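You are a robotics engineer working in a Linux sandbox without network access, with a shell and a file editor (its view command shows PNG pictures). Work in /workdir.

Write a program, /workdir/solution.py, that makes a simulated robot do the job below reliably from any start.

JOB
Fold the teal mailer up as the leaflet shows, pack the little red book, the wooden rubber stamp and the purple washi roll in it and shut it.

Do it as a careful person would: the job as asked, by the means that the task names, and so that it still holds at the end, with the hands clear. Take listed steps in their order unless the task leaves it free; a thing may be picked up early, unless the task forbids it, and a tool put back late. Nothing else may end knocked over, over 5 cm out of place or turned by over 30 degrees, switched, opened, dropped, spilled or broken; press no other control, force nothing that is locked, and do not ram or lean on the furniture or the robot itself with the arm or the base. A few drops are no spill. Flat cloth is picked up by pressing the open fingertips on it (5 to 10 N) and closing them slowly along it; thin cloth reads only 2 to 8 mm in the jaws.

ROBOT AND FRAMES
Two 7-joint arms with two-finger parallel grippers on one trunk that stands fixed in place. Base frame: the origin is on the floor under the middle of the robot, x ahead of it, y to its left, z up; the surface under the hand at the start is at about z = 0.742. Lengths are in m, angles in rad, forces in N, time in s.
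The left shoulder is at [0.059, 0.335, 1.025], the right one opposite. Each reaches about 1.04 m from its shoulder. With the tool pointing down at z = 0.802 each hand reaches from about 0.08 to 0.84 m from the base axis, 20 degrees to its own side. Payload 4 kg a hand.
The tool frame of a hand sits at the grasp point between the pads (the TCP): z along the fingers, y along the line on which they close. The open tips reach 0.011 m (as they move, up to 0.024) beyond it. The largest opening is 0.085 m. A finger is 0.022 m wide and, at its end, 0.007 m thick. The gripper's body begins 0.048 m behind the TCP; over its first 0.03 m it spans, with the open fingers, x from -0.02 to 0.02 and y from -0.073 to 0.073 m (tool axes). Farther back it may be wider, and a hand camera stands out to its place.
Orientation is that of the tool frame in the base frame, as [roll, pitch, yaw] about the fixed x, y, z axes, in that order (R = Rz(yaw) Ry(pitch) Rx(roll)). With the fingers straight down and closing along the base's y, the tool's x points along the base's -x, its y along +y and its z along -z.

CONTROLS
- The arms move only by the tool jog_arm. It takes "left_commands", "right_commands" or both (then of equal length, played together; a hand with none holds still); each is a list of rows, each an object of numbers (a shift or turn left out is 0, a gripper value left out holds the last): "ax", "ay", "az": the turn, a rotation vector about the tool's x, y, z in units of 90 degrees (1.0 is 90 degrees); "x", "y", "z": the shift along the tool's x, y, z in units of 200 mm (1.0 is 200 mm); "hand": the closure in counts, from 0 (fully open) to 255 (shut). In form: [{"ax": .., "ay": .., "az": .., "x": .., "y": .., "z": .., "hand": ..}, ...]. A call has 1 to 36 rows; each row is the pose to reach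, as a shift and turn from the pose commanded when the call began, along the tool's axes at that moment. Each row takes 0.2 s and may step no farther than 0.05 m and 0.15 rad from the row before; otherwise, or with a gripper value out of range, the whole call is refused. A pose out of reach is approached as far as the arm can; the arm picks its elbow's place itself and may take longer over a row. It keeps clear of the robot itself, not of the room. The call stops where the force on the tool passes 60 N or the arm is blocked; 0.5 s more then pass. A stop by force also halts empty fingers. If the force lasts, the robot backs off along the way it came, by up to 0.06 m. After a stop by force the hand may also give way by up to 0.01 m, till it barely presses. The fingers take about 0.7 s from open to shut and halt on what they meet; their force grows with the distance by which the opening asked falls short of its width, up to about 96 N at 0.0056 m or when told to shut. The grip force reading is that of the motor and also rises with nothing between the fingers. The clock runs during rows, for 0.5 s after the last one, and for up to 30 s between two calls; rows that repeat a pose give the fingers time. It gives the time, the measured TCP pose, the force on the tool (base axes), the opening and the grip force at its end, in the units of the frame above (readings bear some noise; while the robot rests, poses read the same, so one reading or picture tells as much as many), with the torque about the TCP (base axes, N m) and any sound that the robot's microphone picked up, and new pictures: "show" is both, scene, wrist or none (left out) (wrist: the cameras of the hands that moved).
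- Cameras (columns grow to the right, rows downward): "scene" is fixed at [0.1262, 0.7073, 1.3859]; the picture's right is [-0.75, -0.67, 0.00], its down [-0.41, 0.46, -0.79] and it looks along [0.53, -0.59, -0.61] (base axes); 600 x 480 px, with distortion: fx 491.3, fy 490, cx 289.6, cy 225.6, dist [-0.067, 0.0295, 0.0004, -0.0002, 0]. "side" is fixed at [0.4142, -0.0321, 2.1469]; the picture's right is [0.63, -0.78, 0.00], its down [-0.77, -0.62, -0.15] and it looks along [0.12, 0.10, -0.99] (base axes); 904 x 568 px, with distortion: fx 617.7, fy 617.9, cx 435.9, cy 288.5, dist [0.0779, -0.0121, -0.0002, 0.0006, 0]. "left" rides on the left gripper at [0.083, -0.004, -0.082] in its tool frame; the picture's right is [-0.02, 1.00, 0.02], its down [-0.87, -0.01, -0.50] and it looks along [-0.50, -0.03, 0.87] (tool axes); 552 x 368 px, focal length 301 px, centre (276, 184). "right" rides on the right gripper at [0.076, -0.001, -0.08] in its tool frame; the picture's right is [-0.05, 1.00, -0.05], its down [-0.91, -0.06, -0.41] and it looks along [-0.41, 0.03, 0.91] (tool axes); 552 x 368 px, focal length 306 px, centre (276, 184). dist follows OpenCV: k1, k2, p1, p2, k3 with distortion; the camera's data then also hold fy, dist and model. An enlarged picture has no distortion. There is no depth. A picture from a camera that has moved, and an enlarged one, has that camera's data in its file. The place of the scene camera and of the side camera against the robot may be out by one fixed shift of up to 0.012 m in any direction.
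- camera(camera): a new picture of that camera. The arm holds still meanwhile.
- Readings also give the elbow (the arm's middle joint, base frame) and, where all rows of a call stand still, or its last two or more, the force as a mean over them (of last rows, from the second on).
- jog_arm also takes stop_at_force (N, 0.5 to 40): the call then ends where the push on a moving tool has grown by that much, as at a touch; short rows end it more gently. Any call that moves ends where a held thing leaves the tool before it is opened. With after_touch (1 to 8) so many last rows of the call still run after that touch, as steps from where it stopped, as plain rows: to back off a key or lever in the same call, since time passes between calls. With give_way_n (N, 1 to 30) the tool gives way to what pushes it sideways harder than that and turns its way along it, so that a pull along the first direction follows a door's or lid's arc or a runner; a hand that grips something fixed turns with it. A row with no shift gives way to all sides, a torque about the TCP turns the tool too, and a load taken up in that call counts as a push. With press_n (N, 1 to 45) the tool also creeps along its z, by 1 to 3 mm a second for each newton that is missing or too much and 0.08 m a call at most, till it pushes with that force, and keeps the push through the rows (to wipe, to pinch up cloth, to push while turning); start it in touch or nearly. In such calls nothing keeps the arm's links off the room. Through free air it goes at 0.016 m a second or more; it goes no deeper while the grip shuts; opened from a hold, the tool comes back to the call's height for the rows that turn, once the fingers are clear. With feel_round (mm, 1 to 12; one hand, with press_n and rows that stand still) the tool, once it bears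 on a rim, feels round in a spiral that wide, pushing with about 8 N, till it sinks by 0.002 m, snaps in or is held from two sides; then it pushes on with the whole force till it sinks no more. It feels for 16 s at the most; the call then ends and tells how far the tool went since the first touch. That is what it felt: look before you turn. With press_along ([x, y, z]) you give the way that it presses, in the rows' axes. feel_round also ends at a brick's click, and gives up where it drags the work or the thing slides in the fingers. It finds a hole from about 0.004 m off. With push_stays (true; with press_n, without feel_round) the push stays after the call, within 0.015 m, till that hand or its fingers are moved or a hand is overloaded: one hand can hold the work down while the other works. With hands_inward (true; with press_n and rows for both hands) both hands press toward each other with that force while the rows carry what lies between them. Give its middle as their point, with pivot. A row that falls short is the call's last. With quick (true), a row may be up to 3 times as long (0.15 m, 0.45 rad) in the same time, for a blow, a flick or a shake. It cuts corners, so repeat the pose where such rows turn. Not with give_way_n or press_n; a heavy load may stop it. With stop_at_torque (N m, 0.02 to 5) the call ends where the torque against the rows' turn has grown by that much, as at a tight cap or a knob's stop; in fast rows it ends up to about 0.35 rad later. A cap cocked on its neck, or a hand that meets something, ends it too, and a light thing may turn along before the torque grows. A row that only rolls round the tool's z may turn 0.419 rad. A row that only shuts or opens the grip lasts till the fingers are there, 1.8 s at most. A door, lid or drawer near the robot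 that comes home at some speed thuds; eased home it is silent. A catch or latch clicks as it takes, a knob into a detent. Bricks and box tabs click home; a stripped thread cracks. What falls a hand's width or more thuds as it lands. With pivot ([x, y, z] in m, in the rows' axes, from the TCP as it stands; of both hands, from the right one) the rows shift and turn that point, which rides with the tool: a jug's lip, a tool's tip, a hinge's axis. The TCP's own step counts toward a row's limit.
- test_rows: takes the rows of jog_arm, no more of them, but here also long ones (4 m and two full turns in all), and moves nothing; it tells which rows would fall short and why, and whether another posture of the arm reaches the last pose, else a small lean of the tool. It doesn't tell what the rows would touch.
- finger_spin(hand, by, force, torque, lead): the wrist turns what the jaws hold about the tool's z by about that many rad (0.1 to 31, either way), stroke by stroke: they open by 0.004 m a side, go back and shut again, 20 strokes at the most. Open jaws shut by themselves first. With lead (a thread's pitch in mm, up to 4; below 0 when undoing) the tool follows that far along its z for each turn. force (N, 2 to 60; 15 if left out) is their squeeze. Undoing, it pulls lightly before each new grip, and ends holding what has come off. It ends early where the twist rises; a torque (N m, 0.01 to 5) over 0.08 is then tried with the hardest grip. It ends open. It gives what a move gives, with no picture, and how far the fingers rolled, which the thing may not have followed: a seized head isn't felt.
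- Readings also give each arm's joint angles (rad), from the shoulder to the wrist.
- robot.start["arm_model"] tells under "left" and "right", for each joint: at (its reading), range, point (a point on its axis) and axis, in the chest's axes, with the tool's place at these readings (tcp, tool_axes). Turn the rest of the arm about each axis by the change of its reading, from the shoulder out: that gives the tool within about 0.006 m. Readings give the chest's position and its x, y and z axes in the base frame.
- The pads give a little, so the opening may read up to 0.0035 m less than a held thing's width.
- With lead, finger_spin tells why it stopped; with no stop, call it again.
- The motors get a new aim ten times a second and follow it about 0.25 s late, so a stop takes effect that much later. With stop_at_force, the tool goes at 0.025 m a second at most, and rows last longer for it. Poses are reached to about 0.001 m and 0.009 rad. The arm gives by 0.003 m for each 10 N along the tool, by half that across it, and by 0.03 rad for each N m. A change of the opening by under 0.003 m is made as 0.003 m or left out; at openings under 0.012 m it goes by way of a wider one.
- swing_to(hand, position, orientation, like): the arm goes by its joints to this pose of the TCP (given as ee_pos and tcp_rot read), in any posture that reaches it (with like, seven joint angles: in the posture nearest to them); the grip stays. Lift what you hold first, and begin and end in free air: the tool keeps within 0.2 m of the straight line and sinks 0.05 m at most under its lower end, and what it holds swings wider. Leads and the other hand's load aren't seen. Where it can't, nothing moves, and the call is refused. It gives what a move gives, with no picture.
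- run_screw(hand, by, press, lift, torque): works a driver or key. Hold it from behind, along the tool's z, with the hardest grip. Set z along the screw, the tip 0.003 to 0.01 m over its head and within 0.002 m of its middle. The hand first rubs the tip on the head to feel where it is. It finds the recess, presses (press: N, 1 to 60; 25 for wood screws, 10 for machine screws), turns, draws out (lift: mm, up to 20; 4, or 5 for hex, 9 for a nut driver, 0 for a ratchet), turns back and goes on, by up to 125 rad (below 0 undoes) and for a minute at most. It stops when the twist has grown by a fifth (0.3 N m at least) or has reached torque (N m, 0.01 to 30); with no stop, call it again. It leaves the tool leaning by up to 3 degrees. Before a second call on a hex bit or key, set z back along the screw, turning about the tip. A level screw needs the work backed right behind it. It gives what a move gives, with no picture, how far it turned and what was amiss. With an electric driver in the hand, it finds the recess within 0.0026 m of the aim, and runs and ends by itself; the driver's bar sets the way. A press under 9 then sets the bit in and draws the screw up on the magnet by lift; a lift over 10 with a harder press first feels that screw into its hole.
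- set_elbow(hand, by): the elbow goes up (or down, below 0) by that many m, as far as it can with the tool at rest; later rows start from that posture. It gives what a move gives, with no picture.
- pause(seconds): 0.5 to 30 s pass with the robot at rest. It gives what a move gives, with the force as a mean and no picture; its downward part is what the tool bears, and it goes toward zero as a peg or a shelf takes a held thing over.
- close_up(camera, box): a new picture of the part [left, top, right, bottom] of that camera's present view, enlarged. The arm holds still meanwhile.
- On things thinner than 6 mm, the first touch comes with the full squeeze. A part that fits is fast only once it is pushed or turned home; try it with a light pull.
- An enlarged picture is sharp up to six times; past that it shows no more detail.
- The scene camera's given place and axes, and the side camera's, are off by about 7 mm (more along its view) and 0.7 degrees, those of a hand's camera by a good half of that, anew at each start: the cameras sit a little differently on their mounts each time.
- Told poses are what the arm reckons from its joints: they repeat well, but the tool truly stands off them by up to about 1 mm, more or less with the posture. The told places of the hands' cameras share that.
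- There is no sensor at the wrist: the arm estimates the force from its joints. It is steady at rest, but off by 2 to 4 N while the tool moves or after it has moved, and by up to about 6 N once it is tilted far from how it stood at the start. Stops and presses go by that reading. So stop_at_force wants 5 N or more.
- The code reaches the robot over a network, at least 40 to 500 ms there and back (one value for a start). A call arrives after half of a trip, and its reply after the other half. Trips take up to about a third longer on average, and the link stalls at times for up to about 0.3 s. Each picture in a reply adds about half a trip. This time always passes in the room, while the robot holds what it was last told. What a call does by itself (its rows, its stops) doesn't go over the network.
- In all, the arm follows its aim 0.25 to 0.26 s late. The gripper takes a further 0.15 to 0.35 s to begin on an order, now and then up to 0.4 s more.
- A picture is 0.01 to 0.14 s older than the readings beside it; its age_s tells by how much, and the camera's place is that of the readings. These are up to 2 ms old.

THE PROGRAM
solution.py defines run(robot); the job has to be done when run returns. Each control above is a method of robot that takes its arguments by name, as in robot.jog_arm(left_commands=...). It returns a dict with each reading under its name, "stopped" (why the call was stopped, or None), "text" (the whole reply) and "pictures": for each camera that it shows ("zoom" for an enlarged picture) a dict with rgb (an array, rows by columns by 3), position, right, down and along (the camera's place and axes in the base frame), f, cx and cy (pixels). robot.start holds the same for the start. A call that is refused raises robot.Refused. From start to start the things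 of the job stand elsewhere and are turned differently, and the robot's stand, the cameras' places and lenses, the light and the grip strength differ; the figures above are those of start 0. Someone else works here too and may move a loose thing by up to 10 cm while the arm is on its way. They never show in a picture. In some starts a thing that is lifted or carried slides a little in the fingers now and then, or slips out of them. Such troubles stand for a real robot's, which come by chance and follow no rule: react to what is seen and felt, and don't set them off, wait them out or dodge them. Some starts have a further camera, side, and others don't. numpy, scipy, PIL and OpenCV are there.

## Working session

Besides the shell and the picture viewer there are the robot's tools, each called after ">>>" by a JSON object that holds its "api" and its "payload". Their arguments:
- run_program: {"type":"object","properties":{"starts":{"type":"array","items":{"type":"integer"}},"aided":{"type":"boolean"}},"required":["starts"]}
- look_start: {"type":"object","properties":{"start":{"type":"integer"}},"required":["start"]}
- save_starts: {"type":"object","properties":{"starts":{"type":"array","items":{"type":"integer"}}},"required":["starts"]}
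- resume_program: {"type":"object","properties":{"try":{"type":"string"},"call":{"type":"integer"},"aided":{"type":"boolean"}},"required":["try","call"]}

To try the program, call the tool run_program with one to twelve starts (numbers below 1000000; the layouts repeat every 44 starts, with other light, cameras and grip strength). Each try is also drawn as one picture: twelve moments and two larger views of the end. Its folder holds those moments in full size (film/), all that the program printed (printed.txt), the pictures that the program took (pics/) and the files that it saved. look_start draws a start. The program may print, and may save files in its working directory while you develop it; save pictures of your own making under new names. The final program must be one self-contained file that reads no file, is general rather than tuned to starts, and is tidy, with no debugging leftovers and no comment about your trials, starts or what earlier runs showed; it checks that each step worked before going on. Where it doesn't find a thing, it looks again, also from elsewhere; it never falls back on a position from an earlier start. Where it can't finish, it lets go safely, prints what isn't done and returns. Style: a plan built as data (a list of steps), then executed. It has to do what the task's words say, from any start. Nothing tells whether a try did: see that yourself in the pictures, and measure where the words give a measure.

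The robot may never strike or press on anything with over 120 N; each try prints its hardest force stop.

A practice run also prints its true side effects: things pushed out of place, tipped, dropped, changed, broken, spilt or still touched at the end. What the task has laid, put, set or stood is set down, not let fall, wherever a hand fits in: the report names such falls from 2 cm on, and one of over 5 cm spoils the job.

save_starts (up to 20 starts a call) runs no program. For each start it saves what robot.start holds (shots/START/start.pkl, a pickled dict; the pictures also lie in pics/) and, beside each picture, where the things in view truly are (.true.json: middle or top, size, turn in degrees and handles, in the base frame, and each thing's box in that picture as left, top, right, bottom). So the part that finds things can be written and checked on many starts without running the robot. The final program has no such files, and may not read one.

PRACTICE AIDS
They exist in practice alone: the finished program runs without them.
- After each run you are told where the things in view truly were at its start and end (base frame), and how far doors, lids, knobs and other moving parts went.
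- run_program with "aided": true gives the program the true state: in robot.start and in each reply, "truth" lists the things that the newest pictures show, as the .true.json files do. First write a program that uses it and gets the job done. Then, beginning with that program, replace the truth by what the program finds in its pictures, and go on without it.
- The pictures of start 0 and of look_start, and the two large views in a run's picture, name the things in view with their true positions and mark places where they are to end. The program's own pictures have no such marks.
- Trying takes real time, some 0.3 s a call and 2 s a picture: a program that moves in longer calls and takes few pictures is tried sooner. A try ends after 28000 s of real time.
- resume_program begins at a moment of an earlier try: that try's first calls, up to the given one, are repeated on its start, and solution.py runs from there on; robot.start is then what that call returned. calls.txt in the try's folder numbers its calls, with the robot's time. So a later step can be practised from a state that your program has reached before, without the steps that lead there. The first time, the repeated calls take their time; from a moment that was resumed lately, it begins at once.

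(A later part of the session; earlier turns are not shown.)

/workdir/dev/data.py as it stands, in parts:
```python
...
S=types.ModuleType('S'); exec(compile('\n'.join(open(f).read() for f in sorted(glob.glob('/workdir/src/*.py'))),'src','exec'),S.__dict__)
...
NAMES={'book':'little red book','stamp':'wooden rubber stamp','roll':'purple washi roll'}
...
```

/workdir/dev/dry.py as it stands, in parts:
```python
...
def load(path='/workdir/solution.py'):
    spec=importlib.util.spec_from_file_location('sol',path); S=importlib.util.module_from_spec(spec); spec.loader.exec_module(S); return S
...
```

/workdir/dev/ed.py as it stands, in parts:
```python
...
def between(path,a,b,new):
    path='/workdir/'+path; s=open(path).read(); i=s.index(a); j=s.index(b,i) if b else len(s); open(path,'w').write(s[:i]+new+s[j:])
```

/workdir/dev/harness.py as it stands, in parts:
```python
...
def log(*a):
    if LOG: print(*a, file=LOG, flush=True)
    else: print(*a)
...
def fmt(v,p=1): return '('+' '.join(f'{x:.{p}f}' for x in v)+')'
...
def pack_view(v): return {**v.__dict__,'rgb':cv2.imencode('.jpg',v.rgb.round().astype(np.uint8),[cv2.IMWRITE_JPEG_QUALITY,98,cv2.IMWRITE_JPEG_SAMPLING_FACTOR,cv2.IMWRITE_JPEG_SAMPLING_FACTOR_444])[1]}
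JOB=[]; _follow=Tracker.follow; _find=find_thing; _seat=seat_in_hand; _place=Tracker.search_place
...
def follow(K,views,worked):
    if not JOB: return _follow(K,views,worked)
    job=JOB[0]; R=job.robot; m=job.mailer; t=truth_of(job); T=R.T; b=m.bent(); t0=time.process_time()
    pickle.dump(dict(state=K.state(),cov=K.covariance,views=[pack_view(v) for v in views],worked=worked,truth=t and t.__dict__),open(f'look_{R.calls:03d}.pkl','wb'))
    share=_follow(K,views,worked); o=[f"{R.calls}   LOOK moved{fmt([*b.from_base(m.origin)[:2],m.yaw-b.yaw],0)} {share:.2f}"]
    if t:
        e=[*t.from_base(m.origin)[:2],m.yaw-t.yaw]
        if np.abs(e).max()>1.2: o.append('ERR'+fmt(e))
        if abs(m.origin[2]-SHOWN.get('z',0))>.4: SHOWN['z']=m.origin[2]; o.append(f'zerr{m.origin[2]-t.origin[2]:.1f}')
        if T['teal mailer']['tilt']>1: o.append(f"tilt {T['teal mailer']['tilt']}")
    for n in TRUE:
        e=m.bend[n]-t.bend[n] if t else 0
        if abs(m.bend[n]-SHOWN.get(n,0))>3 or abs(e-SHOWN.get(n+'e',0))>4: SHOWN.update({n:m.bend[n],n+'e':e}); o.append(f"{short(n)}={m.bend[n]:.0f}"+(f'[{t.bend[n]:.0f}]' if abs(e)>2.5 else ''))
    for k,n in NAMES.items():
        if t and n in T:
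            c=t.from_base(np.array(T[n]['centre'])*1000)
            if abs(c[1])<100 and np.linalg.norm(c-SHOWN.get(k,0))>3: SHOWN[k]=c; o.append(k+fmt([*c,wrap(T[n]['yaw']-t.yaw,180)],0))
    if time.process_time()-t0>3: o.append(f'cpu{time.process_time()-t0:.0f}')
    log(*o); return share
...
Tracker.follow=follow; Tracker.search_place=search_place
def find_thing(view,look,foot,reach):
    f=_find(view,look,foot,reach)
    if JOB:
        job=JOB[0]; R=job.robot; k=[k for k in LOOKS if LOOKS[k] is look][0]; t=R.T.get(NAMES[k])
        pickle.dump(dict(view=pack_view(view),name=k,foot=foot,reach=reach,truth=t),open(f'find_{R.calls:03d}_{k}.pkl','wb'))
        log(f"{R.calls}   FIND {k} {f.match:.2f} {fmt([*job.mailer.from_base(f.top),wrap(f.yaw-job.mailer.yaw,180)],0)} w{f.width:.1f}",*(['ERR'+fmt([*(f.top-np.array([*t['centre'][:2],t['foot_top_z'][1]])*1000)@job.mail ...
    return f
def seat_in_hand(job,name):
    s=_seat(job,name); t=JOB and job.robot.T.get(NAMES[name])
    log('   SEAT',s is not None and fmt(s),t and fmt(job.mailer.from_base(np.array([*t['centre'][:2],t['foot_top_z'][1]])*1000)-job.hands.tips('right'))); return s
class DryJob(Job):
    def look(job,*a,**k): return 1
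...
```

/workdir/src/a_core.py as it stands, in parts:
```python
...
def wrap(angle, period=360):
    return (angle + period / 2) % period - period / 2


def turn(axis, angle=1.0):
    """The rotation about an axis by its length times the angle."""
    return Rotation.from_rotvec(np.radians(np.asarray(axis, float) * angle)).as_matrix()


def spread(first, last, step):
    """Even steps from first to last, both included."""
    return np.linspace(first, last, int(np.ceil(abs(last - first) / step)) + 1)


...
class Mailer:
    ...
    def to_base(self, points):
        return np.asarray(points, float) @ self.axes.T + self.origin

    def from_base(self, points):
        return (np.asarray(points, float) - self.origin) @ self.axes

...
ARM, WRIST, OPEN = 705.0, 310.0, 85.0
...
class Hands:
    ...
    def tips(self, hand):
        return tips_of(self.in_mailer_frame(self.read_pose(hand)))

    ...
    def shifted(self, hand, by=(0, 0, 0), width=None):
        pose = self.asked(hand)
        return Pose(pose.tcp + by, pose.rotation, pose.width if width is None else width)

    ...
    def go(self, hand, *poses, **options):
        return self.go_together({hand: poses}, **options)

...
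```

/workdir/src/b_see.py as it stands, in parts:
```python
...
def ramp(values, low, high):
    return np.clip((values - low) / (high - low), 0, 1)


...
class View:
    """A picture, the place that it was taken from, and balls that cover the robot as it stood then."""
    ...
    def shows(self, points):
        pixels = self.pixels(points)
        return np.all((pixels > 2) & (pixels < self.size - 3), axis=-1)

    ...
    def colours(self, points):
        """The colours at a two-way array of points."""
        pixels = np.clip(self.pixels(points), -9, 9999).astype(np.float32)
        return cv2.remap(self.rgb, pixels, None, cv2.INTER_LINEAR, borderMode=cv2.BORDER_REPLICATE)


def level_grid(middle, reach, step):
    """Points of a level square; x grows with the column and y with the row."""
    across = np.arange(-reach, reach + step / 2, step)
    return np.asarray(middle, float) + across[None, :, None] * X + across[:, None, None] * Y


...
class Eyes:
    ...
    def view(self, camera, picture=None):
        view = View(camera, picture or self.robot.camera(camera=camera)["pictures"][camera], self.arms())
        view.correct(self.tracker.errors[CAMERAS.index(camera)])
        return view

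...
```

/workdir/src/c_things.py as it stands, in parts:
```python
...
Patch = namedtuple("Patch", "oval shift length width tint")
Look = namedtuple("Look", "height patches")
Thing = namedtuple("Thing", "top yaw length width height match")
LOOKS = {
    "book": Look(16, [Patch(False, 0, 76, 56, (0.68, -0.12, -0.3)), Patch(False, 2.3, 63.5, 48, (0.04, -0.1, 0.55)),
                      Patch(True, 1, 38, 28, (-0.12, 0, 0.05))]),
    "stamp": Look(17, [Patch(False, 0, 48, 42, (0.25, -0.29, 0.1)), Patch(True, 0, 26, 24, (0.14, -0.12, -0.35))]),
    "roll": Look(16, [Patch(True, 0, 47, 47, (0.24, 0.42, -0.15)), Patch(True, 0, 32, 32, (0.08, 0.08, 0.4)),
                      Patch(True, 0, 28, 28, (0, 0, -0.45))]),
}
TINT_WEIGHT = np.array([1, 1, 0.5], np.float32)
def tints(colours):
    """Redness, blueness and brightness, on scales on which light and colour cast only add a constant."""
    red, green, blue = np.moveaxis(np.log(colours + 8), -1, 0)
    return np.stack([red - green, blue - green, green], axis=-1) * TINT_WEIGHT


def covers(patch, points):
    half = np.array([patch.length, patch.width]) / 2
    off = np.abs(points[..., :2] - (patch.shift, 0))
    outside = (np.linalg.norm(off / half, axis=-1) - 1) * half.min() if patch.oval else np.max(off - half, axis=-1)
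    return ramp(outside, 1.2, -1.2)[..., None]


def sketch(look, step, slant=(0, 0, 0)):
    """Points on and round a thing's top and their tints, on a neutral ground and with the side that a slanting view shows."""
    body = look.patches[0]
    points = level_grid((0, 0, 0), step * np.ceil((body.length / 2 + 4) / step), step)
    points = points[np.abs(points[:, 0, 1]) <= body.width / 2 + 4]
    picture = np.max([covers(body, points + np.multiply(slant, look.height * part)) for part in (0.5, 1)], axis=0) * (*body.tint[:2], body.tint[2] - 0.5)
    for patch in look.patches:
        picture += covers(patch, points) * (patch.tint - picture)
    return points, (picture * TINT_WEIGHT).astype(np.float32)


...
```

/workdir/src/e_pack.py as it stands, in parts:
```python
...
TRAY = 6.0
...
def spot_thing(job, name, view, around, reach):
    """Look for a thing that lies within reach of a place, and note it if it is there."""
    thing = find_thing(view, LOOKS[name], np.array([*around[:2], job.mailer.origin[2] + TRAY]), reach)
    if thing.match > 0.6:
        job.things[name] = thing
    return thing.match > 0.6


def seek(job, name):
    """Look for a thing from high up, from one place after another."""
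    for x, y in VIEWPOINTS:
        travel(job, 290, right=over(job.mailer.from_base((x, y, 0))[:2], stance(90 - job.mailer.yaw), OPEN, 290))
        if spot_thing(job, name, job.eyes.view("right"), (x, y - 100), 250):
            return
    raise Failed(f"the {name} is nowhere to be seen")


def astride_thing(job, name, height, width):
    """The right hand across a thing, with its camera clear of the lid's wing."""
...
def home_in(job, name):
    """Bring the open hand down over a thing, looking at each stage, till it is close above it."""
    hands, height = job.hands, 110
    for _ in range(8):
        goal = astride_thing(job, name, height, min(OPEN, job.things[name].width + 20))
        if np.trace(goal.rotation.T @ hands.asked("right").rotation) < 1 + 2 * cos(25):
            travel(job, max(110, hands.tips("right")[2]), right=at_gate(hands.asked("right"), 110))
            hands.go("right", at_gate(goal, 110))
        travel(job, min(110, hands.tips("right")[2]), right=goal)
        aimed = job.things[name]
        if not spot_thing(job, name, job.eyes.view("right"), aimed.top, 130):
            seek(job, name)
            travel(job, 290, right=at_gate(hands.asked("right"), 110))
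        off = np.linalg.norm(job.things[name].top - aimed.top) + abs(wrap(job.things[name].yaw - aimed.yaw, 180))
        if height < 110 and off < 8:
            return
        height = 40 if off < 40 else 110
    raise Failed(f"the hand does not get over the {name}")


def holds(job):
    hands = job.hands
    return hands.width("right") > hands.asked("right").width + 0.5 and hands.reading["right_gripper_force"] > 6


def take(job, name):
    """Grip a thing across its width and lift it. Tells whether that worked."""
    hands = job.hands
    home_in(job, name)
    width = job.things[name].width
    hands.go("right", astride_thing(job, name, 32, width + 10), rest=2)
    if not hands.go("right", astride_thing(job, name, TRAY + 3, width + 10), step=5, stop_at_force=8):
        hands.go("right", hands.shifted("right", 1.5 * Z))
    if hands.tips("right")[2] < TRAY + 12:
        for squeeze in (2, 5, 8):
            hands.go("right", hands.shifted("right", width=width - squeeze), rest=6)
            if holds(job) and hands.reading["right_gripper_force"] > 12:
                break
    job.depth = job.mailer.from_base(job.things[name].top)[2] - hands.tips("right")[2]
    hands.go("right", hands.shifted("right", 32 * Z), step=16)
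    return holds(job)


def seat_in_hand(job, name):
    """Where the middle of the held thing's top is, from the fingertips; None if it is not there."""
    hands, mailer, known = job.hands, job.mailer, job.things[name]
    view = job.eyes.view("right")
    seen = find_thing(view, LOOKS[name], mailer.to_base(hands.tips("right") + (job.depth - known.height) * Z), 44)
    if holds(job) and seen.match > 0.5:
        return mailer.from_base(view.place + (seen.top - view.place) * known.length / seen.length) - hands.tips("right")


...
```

```bash
cd /workdir && python3 - <<'E'
import sys; sys.path.insert(0,'dev'); from ed import *
f='src/c_things.py'
sub(f,'"top yaw length width height match")','"top yaw length width height match face")')
between(f,'def sketch(',None,'''def sketch(look, slant=(0, 0, 0)):
    """The tints on and round a thing's top, a pixel to the mm, on a neutral ground and with the side that a slanting view shows."""
    body = look.patches[0]
    points = grid_under(np.zeros((body.width + 9, body.length + 9)))
    side = np.max([covers(body, points + np.multiply(slant, look.height * part)) for part in (0.5, 1)], axis=0)
    picture = side * (*body.tint[:2], body.tint[2] - 0.5)
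    for patch in look.patches:
        picture += covers(patch, points) * (patch.tint - picture)
    return (picture * TINT_WEIGHT).astype(np.float32)


def grid_under(picture):
    rows, columns = (np.arange(count) - count // 2 for count in picture.shape[:2])
    return columns[None, :, None] * X + rows[:, None, None] * Y


def fit_thing(view, look, face, top, yaw):
    """Shift, turn and scale a thing's face, or else its sketch, till it matches the view best."""
    body, ray = look.patches[0], (top - view.place) @ turn(Z, yaw)
    picture = sketch(look, ray / -ray[2]) if face is None else face
    points = grid_under(picture)

    def placed(guess):
        return points * guess[3] / body.length @ turn(Z, yaw + guess[2] * (not body.oval)).T + top + (*guess[:2], 0)

    def standard(tint):
        tint = tint[shown] - tint[shown].mean(axis=0)
        return tint.ravel() / max(np.linalg.norm(tint), 0.06 * np.sqrt(shown.sum()))

    def misfit(guess):
        return np.sum((standard(tints(view.colours(placed(guess)))) - wanted) ** 2) + ((guess[3] / body.length - 1) / 0.25) ** 4

    start = np.array([0, 0, 0, body.length], float)
    shown = view.shows(placed(start))
    if shown.mean() < 0.6:
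        return Thing(top, yaw, body.length, body.width, look.height, 0, face)
    wanted = standard(picture)
    best = minimize(misfit, start, method="Nelder-Mead", options=dict(initial_simplex=start + np.eye(5, 4) * 3, xatol=0.2, fatol=1e-3))
    if face is None and shown.all():
        face = cv2.GaussianBlur(tints(view.colours(placed(best.x))), (0, 0), 0.8)[6:-6, 6:-6]
    shift, turned, length = (*best.x[:2], 0), best.x[2] * (not body.oval), best.x[3]
    return Thing(top + shift, yaw + turned, length, length * body.width / body.length, look.height, 1 - best.fun / 2, face)


def match_thing(view, look, face, top, reach):
    body = look.patches[0]
    picture = np.ascontiguousarray((sketch(look) if face is None else face)[::2, ::2])
    grid, hints = level_grid((0, 0, 0), 2 * int(reach / 2 + body.length / 4 + 3), 2.0), []
    for yaw in [0] if body.oval else range(0, 360, 10):
        points = grid @ turn(Z, yaw).T + top
        seen = tints(view.colours(points))
        match = cv2.matchTemplate(seen, picture, cv2.TM_CCOEFF_NORMED)
        contrast = cv2.matchTemplate(seen, picture, cv2.TM_CCOEFF) / np.sum((picture - picture.mean(axis=(0, 1))) ** 2)
        middles = points[len(picture) // 2:, picture.shape[1] // 2:][:len(match), :match.shape[1]]
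        _, best, _, (column, row) = cv2.minMaxLoc(match * ramp(contrast, 0.1, 0.5) * view.shows(middles))
        hints.append((best, yaw, middles[row, column]))
    hints.sort(key=lambda hint: -hint[0])
    return max((fit_thing(view, look, face, middle, yaw) for _, yaw, middle in hints[:5]), key=lambda thing: thing.match)


def find_thing(view, look, face, foot, reach):
    """A thing that stands within reach of a spot, known by its sketch or else by the face that it showed before; or None."""
    thing = match_thing(view, look, None, foot + look.height * Z, reach)
    if thing.match < 0.7 and face is not None:
        again = match_thing(view, look, face, foot + look.height * Z, reach)
        thing = again if again.match > 0.72 else thing
    return thing._replace(face=face if thing.face is None else thing.face) if thing.match > 0.6 else None
''')
sub(f,'Patch(True, 0, 47, 47, (0.24, 0.42, -0.15)), Patch(True, 0, 32, 32,','Patch(True, 0, 48, 48, (0.24, 0.42, -0.15)), Patch(True, 0, 32.7, 32.7,','Patch(True, 0, 28, 28','Patch(True, 0, 28.6, 28.6')
f='src/e_pack.py'
between(f,'    thing = find_thing(view, LOOKS[name], np.array','def seek','''    face = job.things[name].face if name in job.things else None
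    thing = find_thing(view, LOOKS[name], face, np.array([*around[:2], job.mailer.origin[2] + TRAY]), reach)
    if thing:
        job.things[name] = thing
    return thing is not None


''')
sub(f,'LOOKS[name], mailer.to_base(hands','LOOKS[name], known.face, mailer.to_base(hands','if holds(job) and seen.match > 0.5:','if seen and holds(job):')
between(f,'    if not hands.go("right", astride_thing(job, name, TRAY + 3','    job.depth =','''    if not hands.go("right", astride_thing(job, name, TRAY + 4, width + 10), step=5, stop_at_force=8):
        if hands.tips("right")[2] > TRAY + 9:
            make_room(job)
            return False
        hands.go("right", hands.shifted("right", Z))
    for squeeze in (2, 5, 8):
        hands.go("right", hands.shifted("right", width=width - squeeze), rest=6)
        if holds(job) and hands.reading["right_gripper_force"] > 12:
            break
''')
sub(f,'def take(','''def make_room(job):
    """A finger has come down on a neighbour: ease that aside with the thin end of the finger."""
    hands = job.hands
    eased = hands.shifted("right", 2 * Z)
    hands.go("right", eased, eased, *[eased._replace(width=width) for width in spread(eased.width, min(OPEN, eased.width + 16), 4)], rest=4)
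    hands.go("right", hands.shifted("right", 25 * Z))


def take(''','''    hands, height = job.hands, 110
''','''    hands = job.hands
    height = 40 if np.linalg.norm(job.mailer.from_base(job.things[name].top) - hands.tips("right")) < 50 else 110
''')
between('dev/harness.py','def find_thing(','def seat_in_hand','''def find_thing(view,look,face,foot,reach):
    f=_find(view,look,face,foot,reach)
    if JOB:
        job=JOB[0]; R=job.robot; k=[k for k in LOOKS if LOOKS[k] is look][0]; t=R.T.get(NAMES[k])
        pickle.dump(dict(view=pack_view(view),name=k,foot=foot,reach=reach,truth=t),open(f'find_{R.calls:03d}_{k}.pkl','wb'))
        if not f: log(f"{R.calls}   FIND {k} NONE",t and fmt([*job.mailer.from_base(np.array(t['centre'])*1000),t['tilt']],0)); return f
        log(f"{R.calls}   FIND {k} {f.match:.2f} {fmt([*job.mailer.from_base(f.top),wrap(f.yaw-job.mailer.yaw,180)],0)} w{f.width:.1f}",*(['ERR'+fmt([*(f.top-np.array([*t['centre'][:2],t['foot_top_z'][1]])*1000)@job.mailer.axes,wrap(f.yaw-t['yaw'],180)*(k!='roll'),f.width-t['size'][1]*1000],0),f"tilt{t['tilt']}"*(t['tilt']>1)] if t else []))
    return f
''')
E
cat >> dev/data.py <<'E'
def unpack(d):
    v=S.View.__new__(S.View); v.__dict__.update(d); v.rgb=cv2.imdecode(d['rgb'],1).astype(np.float32); return v
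E
cat > dev/t5.py <<'E'
# replay finds
import sys; sys.path.insert(0,'dev'); from data import *
for a in sys.argv[1:]:
    face={}; print('\n#',a); n=0
    for f in sorted(glob.glob(f'runs/{a}/find_*.pkl'))[:12]:
        L=pickle.load(open(f,'rb')); k=L['name']; t=L['truth']; r=S.find_thing(unpack(L['view']),S.LOOKS[k],face.get(k),L['foot'],L['reach'])
        if r and L['reach']>50: face[k]=r.face
        print(f[-20:].split('_')[-2],k,r and f'{r.match:.2f}',r and t and np.round([*(r.top[:2]-np.array(t['centre'][:2])*1000),r.width-t['size'][1]*1000],1),end=' | ')
E
export OMP_NUM_THREADS=1; python3 dev/t5.py 032_start0 032_start2 > /tmp/o1 & python3 dev/t5.py 032_start5 > /tmp/o2; wait; cat /tmp/o1 /tmp/o2; echo; grep "LOOK\|LOST\|^==" runs/032_start0/log.txt | sed 's/   LOOK moved//; s/^== \([0-9]*\).*/\n\1:/; s/-0\([ )]\)/0\1/g' | tr '\n' ' ' | sed 's/  \([0-9]*:\)/\n\1/g'
```

```text
# 032_start0
000 book 0.79 [-0.7  2.2 -0.5] | 000 roll 0.88 [-0.9  2.8  0.1] | 000 stamp 0.81 [-2.1  1.6  0.4] | 231 book 0.84 [ 0.1  1.2 -0.4] | 233 book 0.84 [ 0.1  1.4 -0.5] | 240 book 0.77 [ 0.3  0.4 -0.4] | 256 stamp 0.80 [-0.7 -0.  -0.5] | 258 stamp 0.76 [-0.9  0.4 -0.2] | 265 stamp 0.75 [-0.5  0.4 -0.8] | 278 roll 0.83 [ 0.9  0.7 -0.7] | 280 roll 0.78 [ 0.7  0.4 -1.2] | 287 roll None None | 
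# 032_start2
001 book 0.79 [-2.5  4.4 -1.1] | 001 roll 0.90 [-0.9  3.   0.3] | 001 stamp 0.81 [-2.1  3.7 -0.7] | 218 book 0.79 [-0.2  0.1 -0.8] | 220 book 0.75 [-0.   0.4 -1.5] | 228 book 0.88 [-5.7 -0.2 -4. ] | 242 stamp 0.76 [-0.5  0.4 -0.4] | 244 stamp 0.72 [-1.3  0.6 -0.3] | 251 stamp 0.75 [-1.3  1.  -0.9] | 257 stamp 0.76 [-0.6  0.6 -0.4] | 259 stamp 0.71 [-1.2  0.8 -0.3] | 266 stamp 0.77 [-0.5  0.5 -0.8] | 
# 032_start5
000 book 0.78 [ 0.7 -0.4 -0.1] | 000 roll 0.91 [-0.7 -1.2  1.6] | 000 stamp 0.82 [ 0.3 -0.7  0.5] | 229 book 0.83 [-0.3  0.3 -1. ] | 231 book 0.80 [ 0.   0.2 -1.4] | 239 book 0.93 [-0.4  0.5 -2.6] | 255 stamp 0.80 [ 0.8 -0.4 -0.4] | 257 stamp 0.75 [ 1.1 -0.3 -0.5] | 264 stamp 0.81 [ 1.3  1.6 -2.2] | 270 stamp 0.80 [ 0.8 -0.5 -0.3] | 272 stamp 0.75 [ 0.8 -0.5 -0.5] | 279 stamp 0.82 [ 1.2  0.5 -1.4] | 
 0:
1:
2:
3: 4(1 -1 0) 0.99 zerr-0.9 8(0 0 0) 0.96
4:    LOST 18(-14 47 12) 0.97
5: 24(1 -1 0) 0.99 32(5 0 0) 0.99 front=27 43(2 -3 2) 0.99 front=97 lfe=-46 rfe=-44
6: 52(-2 4 0) 0.98 59(0 1 0) 0.97 back=10 65(0 1 1) 0.98 back=43
7: 74(1 -3 0) 0.97 98(-3 0 0) 0.87 front=94[82] back=99 lid=-9[-6] lbe=-43 rbe=-43[-37]
8: 104(2 -1 0) 0.97 front=90
9: 109(0 0 0) 0.96 back=93 flap=3 rbe=-38
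10: 113(0 0 0) 0.94 lbe=-38 117(0 0 0) 0.93 back=86 lid=-7 123(0 0 0) 0.91 back=81 lbe=97 rbe=-32[-37] 129(0 0 0) 0.95 flap=0 lfe=97[100] rbe=-32[-30]
11: 136(1 0 0) 0.98 front=86[89]
12: 140(0 0 0) 0.95 146(0 0 0) 0.96 back=73 rfe=-41[-44] rbe=97[93] 152(0 0 0) 0.96 rfe=97
13: 156(0 0 0) 0.98 161(0 0 0) 0.97 back=89
14: 165(0 0 0) 0.98 171(0 1 0) 0.95 front=89 ro=86 rt=5 ri=5
15: 177(0 0 0) 0.93 rfe=90 rbe=90 ro=90 rt=73[79] ri=107[101] 187(0 0 0) 0.95 rt=90 ri=90
16: 195(2 1 -1) 0.95
17: 200(-1 1 0) 0.94 206(0 1 0) 0.95 lo=86 lt=6 li=6
18: 211(0 0 0) 0.95 lfe=90 lbe=90 lo=90 lt=73[80] li=107[100] 220(-1 0 0) 0.96 lt=90 li=90[87]
19: 225(0 1 0) 0.96
20:
21: 251(0 2 -1) 0.85 book(6 33 10 -2)
22: 272(1 1 0) 0.88 stamp(-22 -26 11 0)
23: 294(0 1 0) 0.89 roll(27 -31 18 -46)
24: 299(0 1 0) 0.97 303(0 0 0) 0.96
25: 309(0 0 0) 0.87 315(2 0 0) 0.96 rw=92 roll(28 -33 10 -44)
26: 319(1 0 0) 0.95 325(2 1 0) 0.92
27: 329(1 0 0) 0.93 335(1 0 0) 0.97 lw=94
28: 339(0 -1 0) 0.96 345(2 0 0) 0.93 lid=15 flap=89
29: 352(0 1 0) 0.91 356(1 0 0) 0.95 flap=85 361(4 0 0) 0.90 lid=51 flap=109[105] 365(1 0 0) 0.95 lid=66 flap=108[111]
30: 371(-2 0 0) 0.85 lid=87[89] flap=94[90] 377(1 0 0) 0.95 lid=92 flap=90 380(0 0 0) 0.95 flap=83[90] 
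```

```bash
cd /workdir && ls && wc -l src/*.py dev/* && cat src/a_core.py
```

```text
__pycache__
dev
pics
runs
shots
solution.py
src
start0
   314 src/a_core.py
   337 src/b_see.py
    96 src/c_things.py
   374 src/d_fold.py
   163 src/e_pack.py
   133 src/f_shut.py
   118 src/z_plan.py
    13 dev/at
     2 dev/b
    11 dev/b2
     4 dev/d4
    39 dev/data.py
   126 dev/dry.py
    19 dev/e1.py
    31 dev/e2.py
    18 dev/e3.py
     7 dev/ed.py
    31 dev/find.py
   113 dev/harness.py
     5 dev/l
     3 dev/last
   127 dev/lib.py
    12 dev/mont.py
     7 dev/peek.py
    22 dev/rect.py
     4 dev/s
    26 dev/t1.py
    18 dev/t2.py
     8 dev/t3.py
     8 dev/t4.py
     8 dev/t5.py
    10 dev/trays.py
  2207 total
"""Fold a roll-end mailer, pack three things in it and shut it.

Lengths are in mm and angles in degrees, except where the robot is spoken to. The work is laid out in
the mailer's frame: origin on the table under the middle of its floor, x to the lid, y to the left, z up.
"""
import re
from collections import namedtuple

import cv2
import numpy as np
from scipy.optimize import minimize
from scipy.spatial.transform import Rotation

X, Y, Z = np.eye(3)
SIDE = {"left": 1, "right": -1}
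OTHER = {"left": "right", "right": "left"}


class Failed(Exception):
    """A step did not do what it should."""


def sin(angle):
    return np.sin(np.radians(angle))


def cos(angle):
    return np.cos(np.radians(angle))


def bearing(vector):
    return np.degrees(np.arctan2(vector[1], vector[0]))


def wrap(angle, period=360):
    return (angle + period / 2) % period - period / 2


def turn(axis, angle=1.0):
    """The rotation about an axis by its length times the angle."""
    return Rotation.from_rotvec(np.radians(np.asarray(axis, float) * angle)).as_matrix()


def spread(first, last, step):
    """Even steps from first to last, both included."""
    return np.linspace(first, last, int(np.ceil(abs(last - first) / step)) + 1)


# ---------------------------------------------------------------- the mailer

CARD = 3.0
Panel = namedtuple("Panel", "parent hinge out outline")


def cut_blank():
    """The panels as they lie flat: parent, a point of the crease, the way out from it, the outline."""
    def panel(parent, hinge, out, outline, flip=(1, 1)):
        return Panel(parent, np.append(np.multiply(hinge, flip), CARD / 2),
                     np.append(np.multiply(out, flip), 0.0), np.multiply(outline, flip).astype(float))

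    def mirrored(half, flip):
        return half + [tuple(np.multiply(corner, flip)) for corner in reversed(half)]

    ear = [(63, 95), (131, 95), (128, 126), (114.5, 149.5), (66.5, 149.5), (63, 146)]
    inner = [(56.3, 177.9), (53.2, 249.5), (43, 249.5), (41, 252.5), (23, 252.5), (21, 249.5)]
    wing = [(135, 87), (137, 100), (143, 113), (152, 125), (165, 138), (182, 151), (218, 151), (240, 87)]
    front = [(-59, 95), (-132, 95), (-132, 12), (-123.5, 8.5), (-120, 2)]
    flap = [(246.7, 83), (293, 83), (303, 80), (310, 73), (313, 63)]
    panels = {
        "floor": panel(None, (0, 0), (1, 0), mirrored([(-59, 98.2), (59, 98.2)], (1, -1))),
        "front": panel("floor", (-59, 0), (-1, 0), mirrored(front, (1, -1))),
        "back": panel("floor", (59, 0), (1, 0), mirrored([(59, 95), (132, 95)], (1, -1))),
        "lid": panel("back", (132, 0), (1, 0), mirrored([(132, 87), (246.7, 87)], (1, -1))),
        "flap": panel("lid", (246.7, 0), (1, 0), mirrored(flap, (1, -1))),
    }
    for side, s in SIDE.items():
        panels[side + " front ear"] = panel("front", (59, 95), (0, 1), ear, (-1, s))
        panels[side + " back ear"] = panel("back", (59, 95), (0, 1), ear, (1, s))
        panels[side + " outer"] = panel("floor", (0, 98.2), (0, 1), mirrored([(60.5, 98.2), (60.5, 171.3)], (-1, 1)), (1, s))
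        panels[side + " top"] = panel(side + " outer", (0, 171.3), (0, 1), mirrored([(56.3, 171.3), (56.3, 177.9)], (-1, 1)), (1, s))
        panels[side + " inner"] = panel(side + " top", (0, 177.9), (0, 1), mirrored(inner, (-1, 1)), (1, s))
        panels[side + " wing"] = panel("lid", (132, 87), (0, 1), wing, (1, s))
    return panels


PANELS = cut_blank()


class Mailer:
    """What is known of the mailer: where it is and how far each crease is bent."""

    def __init__(self, origin=(0, 0, 0), yaw=0.0):
        self.origin = np.array(origin, float)
        self.yaw = yaw
        self.bend = dict.fromkeys(PANELS, 0.0)

    @property
    def axes(self):
        return turn(Z, self.yaw)

    def to_base(self, points):
        return np.asarray(points, float) @ self.axes.T + self.origin

    def from_base(self, points):
        return (np.asarray(points, float) - self.origin) @ self.axes

    def placements(self):
        """For each panel, the rotation and shift that take it from lying flat to where it is now."""
        placed = {}
        for name, panel in PANELS.items():
            rotation, shift = placed.get(panel.parent, (np.eye(3), np.zeros(3)))
            bent = rotation @ turn(np.cross(panel.out, Z), self.bend[name])
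            placed[name] = bent, shift + (rotation - bent) @ panel.hinge
        return placed

    def bent(self, **bends):
        """The mailer as it would be with these creases bent otherwise."""
        other = Mailer(self.origin, self.yaw)
        other.bend = {**self.bend, **bends}
        return other

    def spot(self, name, point):
        """Where a point of a panel, given as on the flat blank, is now."""
        rotation, shift = self.placements()[name]
        return rotation @ point + shift

    def crease(self, name, at=None):
        """A panel's crease as it stands now, abreast of the point of the flat blank that is given."""
        panel = PANELS[name]
        rotation, shift = self.placements()[panel.parent]
        point = panel.hinge if at is None else np.append(at, CARD / 2)
        point = point - panel.out * ((point - panel.hinge) @ panel.out)
        return Crease(rotation @ point + shift, rotation @ panel.out, rotation @ Z)


class Crease(namedtuple("Crease", "point out up")):
    """A point on a crease, the way its panel runs when unbent, and the way it bends from there."""

    def along(self, angle):
        return self.out * cos(angle) + self.up * sin(angle)

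    def ahead(self, angle):
        return self.along(angle + 90)

    def back_face(self, angle, radius):
        return self.point + radius * self.along(angle) - CARD / 2 * self.ahead(angle)

    def carry(self, point, angle):
        """Where a point gets to that turns about the crease by this angle."""
        return self.point + turn(np.cross(self.out, self.up), angle) @ (point - self.point)


# ---------------------------------------------------------------- the hands

SHOULDER = {hand: (59, 335 * s, 1025) for hand, s in SIDE.items()}
ARM, WRIST, OPEN = 705.0, 310.0, 85.0
TIP, BACKING, HALF_FINGER = 7.0, 12.0, 11.0
Pose = namedtuple("Pose", "tcp rotation width")
SHORT = re.compile(r"short by ([\d.]+) m and ([\d.]+) rad")


def stance(camera, lean=(0, 0)):
    """A hand pointing down with its camera at this bearing, then leaning so far toward x and y."""
    return turn([-lean[1], lean[0], 0]) @ turn(Z, camera) @ np.diag([1.0, -1.0, -1.0])


def stance_angles(hand, rotation):
    """The camera's bearing, within the wrist's range, and the lean of a hand."""
    up = -rotation[:, 2]
    lean = up[:2] / max(np.hypot(*up[:2]), 1e-9) * np.degrees(np.arccos(np.clip(up[2], -1, 1)))
    camera = bearing(turn([lean[1], -lean[0], 0]) @ rotation[:, 0])
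    middle = -45 * SIDE[hand]
    return np.array([middle + wrap(camera - middle), *lean])


def tip_reach(width):
    """How far the fingertips stand beyond the TCP at this opening."""
    return 11 + 57 * (np.sqrt(1 - (max(width, 0) / 114 - 0.0976) ** 2) - 0.7617)


def tips_at(point, rotation, width=0.0):
    """The pose that puts the middle between the fingertips at the point."""
    return Pose(np.asarray(point, float) - rotation[:, 2] * tip_reach(width), rotation, width)


def tips_of(pose):
    return pose.tcp + pose.rotation[:, 2] * tip_reach(pose.width)


def finger_stands_out(rotation, back, direction):
    """How far a fingertip, whose back faces the given way, stands out in a direction from the end of its pad."""
    x, _, z = rotation.T @ direction
    y = back @ direction
    return max(HALF_FINGER * abs(x) + TIP * max(y, 0), 7 * abs(x) + BACKING * y - 9 * z)


class Hands:
    """Moves the hands through poses that are given in the mailer's frame."""

    def __init__(self, robot, mailer):
        self.robot, self.mailer = robot, mailer
        self.reading = robot.start
        self.aim = {hand: self.read_pose(hand) for hand in SIDE}
        self.clicks = 0

    def read_pose(self, hand):
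        return Pose(np.array(self.reading[hand + "_ee_pos"]) * 1000,
                    Rotation.from_euler("xyz", self.reading[hand + "_tcp_rot"]).as_matrix(),
                    self.reading[hand + "_gripper_width"] * 1000)

    def take_aim_from_reading(self, hand):
        self.aim[hand] = self.read_pose(hand)._replace(width=self.aim[hand].width)

    def swing(self, hand, pose, like):
        goal = Pose(self.mailer.to_base(pose.tcp), self.mailer.axes @ pose.rotation, self.aim[hand].width)
        self.reading = self.robot.swing_to(hand=hand, position=(goal.tcp / 1000).tolist(), like=list(like),
                                           orientation=Rotation.from_matrix(goal.rotation).as_euler("xyz").tolist())
        self.aim[hand] = goal

    def in_mailer_frame(self, pose):
        return Pose(self.mailer.from_base(pose.tcp), self.mailer.axes.T @ pose.rotation, pose.width)

    def asked(self, hand):
        return self.in_mailer_frame(self.aim[hand])

    def tips(self, hand):
        return tips_of(self.in_mailer_frame(self.read_pose(hand)))

    def width(self, hand):
        return self.read_pose(hand).width

    def force(self, hand):
        return np.array(self.reading[hand + "_wrist_force"]) @ self.mailer.axes

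    def shifted(self, hand, by=(0, 0, 0), width=None):
        pose = self.asked(hand)
        return Pose(pose.tcp + by, pose.rotation, pose.width if width is None else width)

    def within_reach(self, hand, pose):
        """The pose, drawn level toward the shoulder as far as the arm's length calls for."""
        wrist = pose.tcp - WRIST * pose.rotation[:, 2] - self.mailer.from_base(SHOULDER[hand])
        level = np.hypot(*wrist[:2])
        return pose._replace(tcp=pose.tcp - (wrist - wrist[2] * Z) * max(0, 1 - np.sqrt(ARM ** 2 - wrist[2] ** 2) / level))

    def go(self, hand, *poses, **options):
        return self.go_together({hand: poses}, **options)

    def go_freely(self, paths):
        """A move that ends in free air, where it shows if the robot has shifted its aim on some earlier touch."""
        self.go_together(paths)
        for hand in paths:
            if np.linalg.norm(self.read_pose(hand).tcp - self.aim[hand].tcp) > 2.0:
                try:
                    self.swing(hand, self.asked(hand), self.reading[hand + "_joint angles"])
                except self.robot.Refused:
                    self.take_aim_from_reading(hand)

    def go_together(self, paths, step=40.0, rest=0, **options):
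        """Follow a list of poses with each hand. Tells whether they got to the end without a touch or a loss."""
        rows, undisturbed = self.cut_into_rows(paths, step), True
        rows += rows[-1:] * rest
        while rows:
            chunk = rows[:36]
            commands = {hand + "_commands": [self.row(hand, poses[hand]) for poses in chunk] for hand in paths}
            self.reading = self.robot.jog_arm(**commands, **options)
            self.aim.update(chunk[-1])
            self.clicks += self.reading["text"].count("click")
            stopped = self.reading["stopped"] or ""
            if not stopped and "approached as far as" not in self.reading["text"]:
                rows = rows[36:]
                continue
            for hand in paths:
                self.take_aim_from_reading(hand)
            if not stopped and all(float(m) < 0.008 and float(rad) < 0.1 for m, rad in SHORT.findall(self.reading["text"])):
                rows = rows[36:]
            elif "left the tool" in stopped:
                left = rows[int(re.search(r"row (\d+)", stopped)[1]) - 1:] if "row" in stopped else rows[len(chunk) - 1:]
                rows = self.cut_into_rows({hand: [self.in_mailer_frame(poses[hand]) for poses in left] for hand in paths}, 40)
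                undisturbed = False
            elif stopped and "stop_at_force" in options:
                return False
            else:
                raise Failed("a move fell short: " + (stopped or "out of reach"))
        return undisturbed

    def cut_into_rows(self, paths, step):
        rows, now = [], {hand: self.aim[hand] for hand in paths}
        for index in range(max(map(len, paths.values()))):
            legs, count = {}, 1
            for hand, poses in paths.items():
                pose = poses[min(index, len(poses) - 1)]
                goal = Pose(self.mailer.to_base(pose.tcp), self.mailer.axes @ pose.rotation, pose.width)
                start, end = (np.array([*p.tcp, *stance_angles(hand, p.rotation), p.width]) for p in (now[hand], goal))
                change = end - start
                count = max(count, np.linalg.norm(change[:3]) / step, np.linalg.norm(change[3:6]) / 8.0)
                legs[hand], now[hand] = (start, change), goal
            count = int(np.ceil(count - 1e-6))
            while True:
                cut = [{hand: Pose(v[:3], stance(v[3], v[4:6]), v[6]) for hand, (start, change) in legs.items()
                        for v in [start + change * k / count]} for k in range(count + 1)]
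                if all(np.trace(a[hand].rotation.T @ b[hand].rotation) > 1 + 2 * np.cos(0.146)
                       for a, b in zip(cut, cut[1:]) for hand in legs):
                    break
                count += 1
            rows += cut[1:]
        return rows

    def row(self, hand, pose):
        aim = self.aim[hand]
        shift = aim.rotation.T @ (pose.tcp - aim.tcp) / 200
        twist = Rotation.from_matrix(aim.rotation.T @ pose.rotation).as_rotvec() / (np.pi / 2)
        closure = np.clip(255 * (1 - pose.width / OPEN), 0, 255)
        return dict(zip(("x", "y", "z", "ax", "ay", "az", "hand"), map(float, (*shift, *twist, closure))))
```

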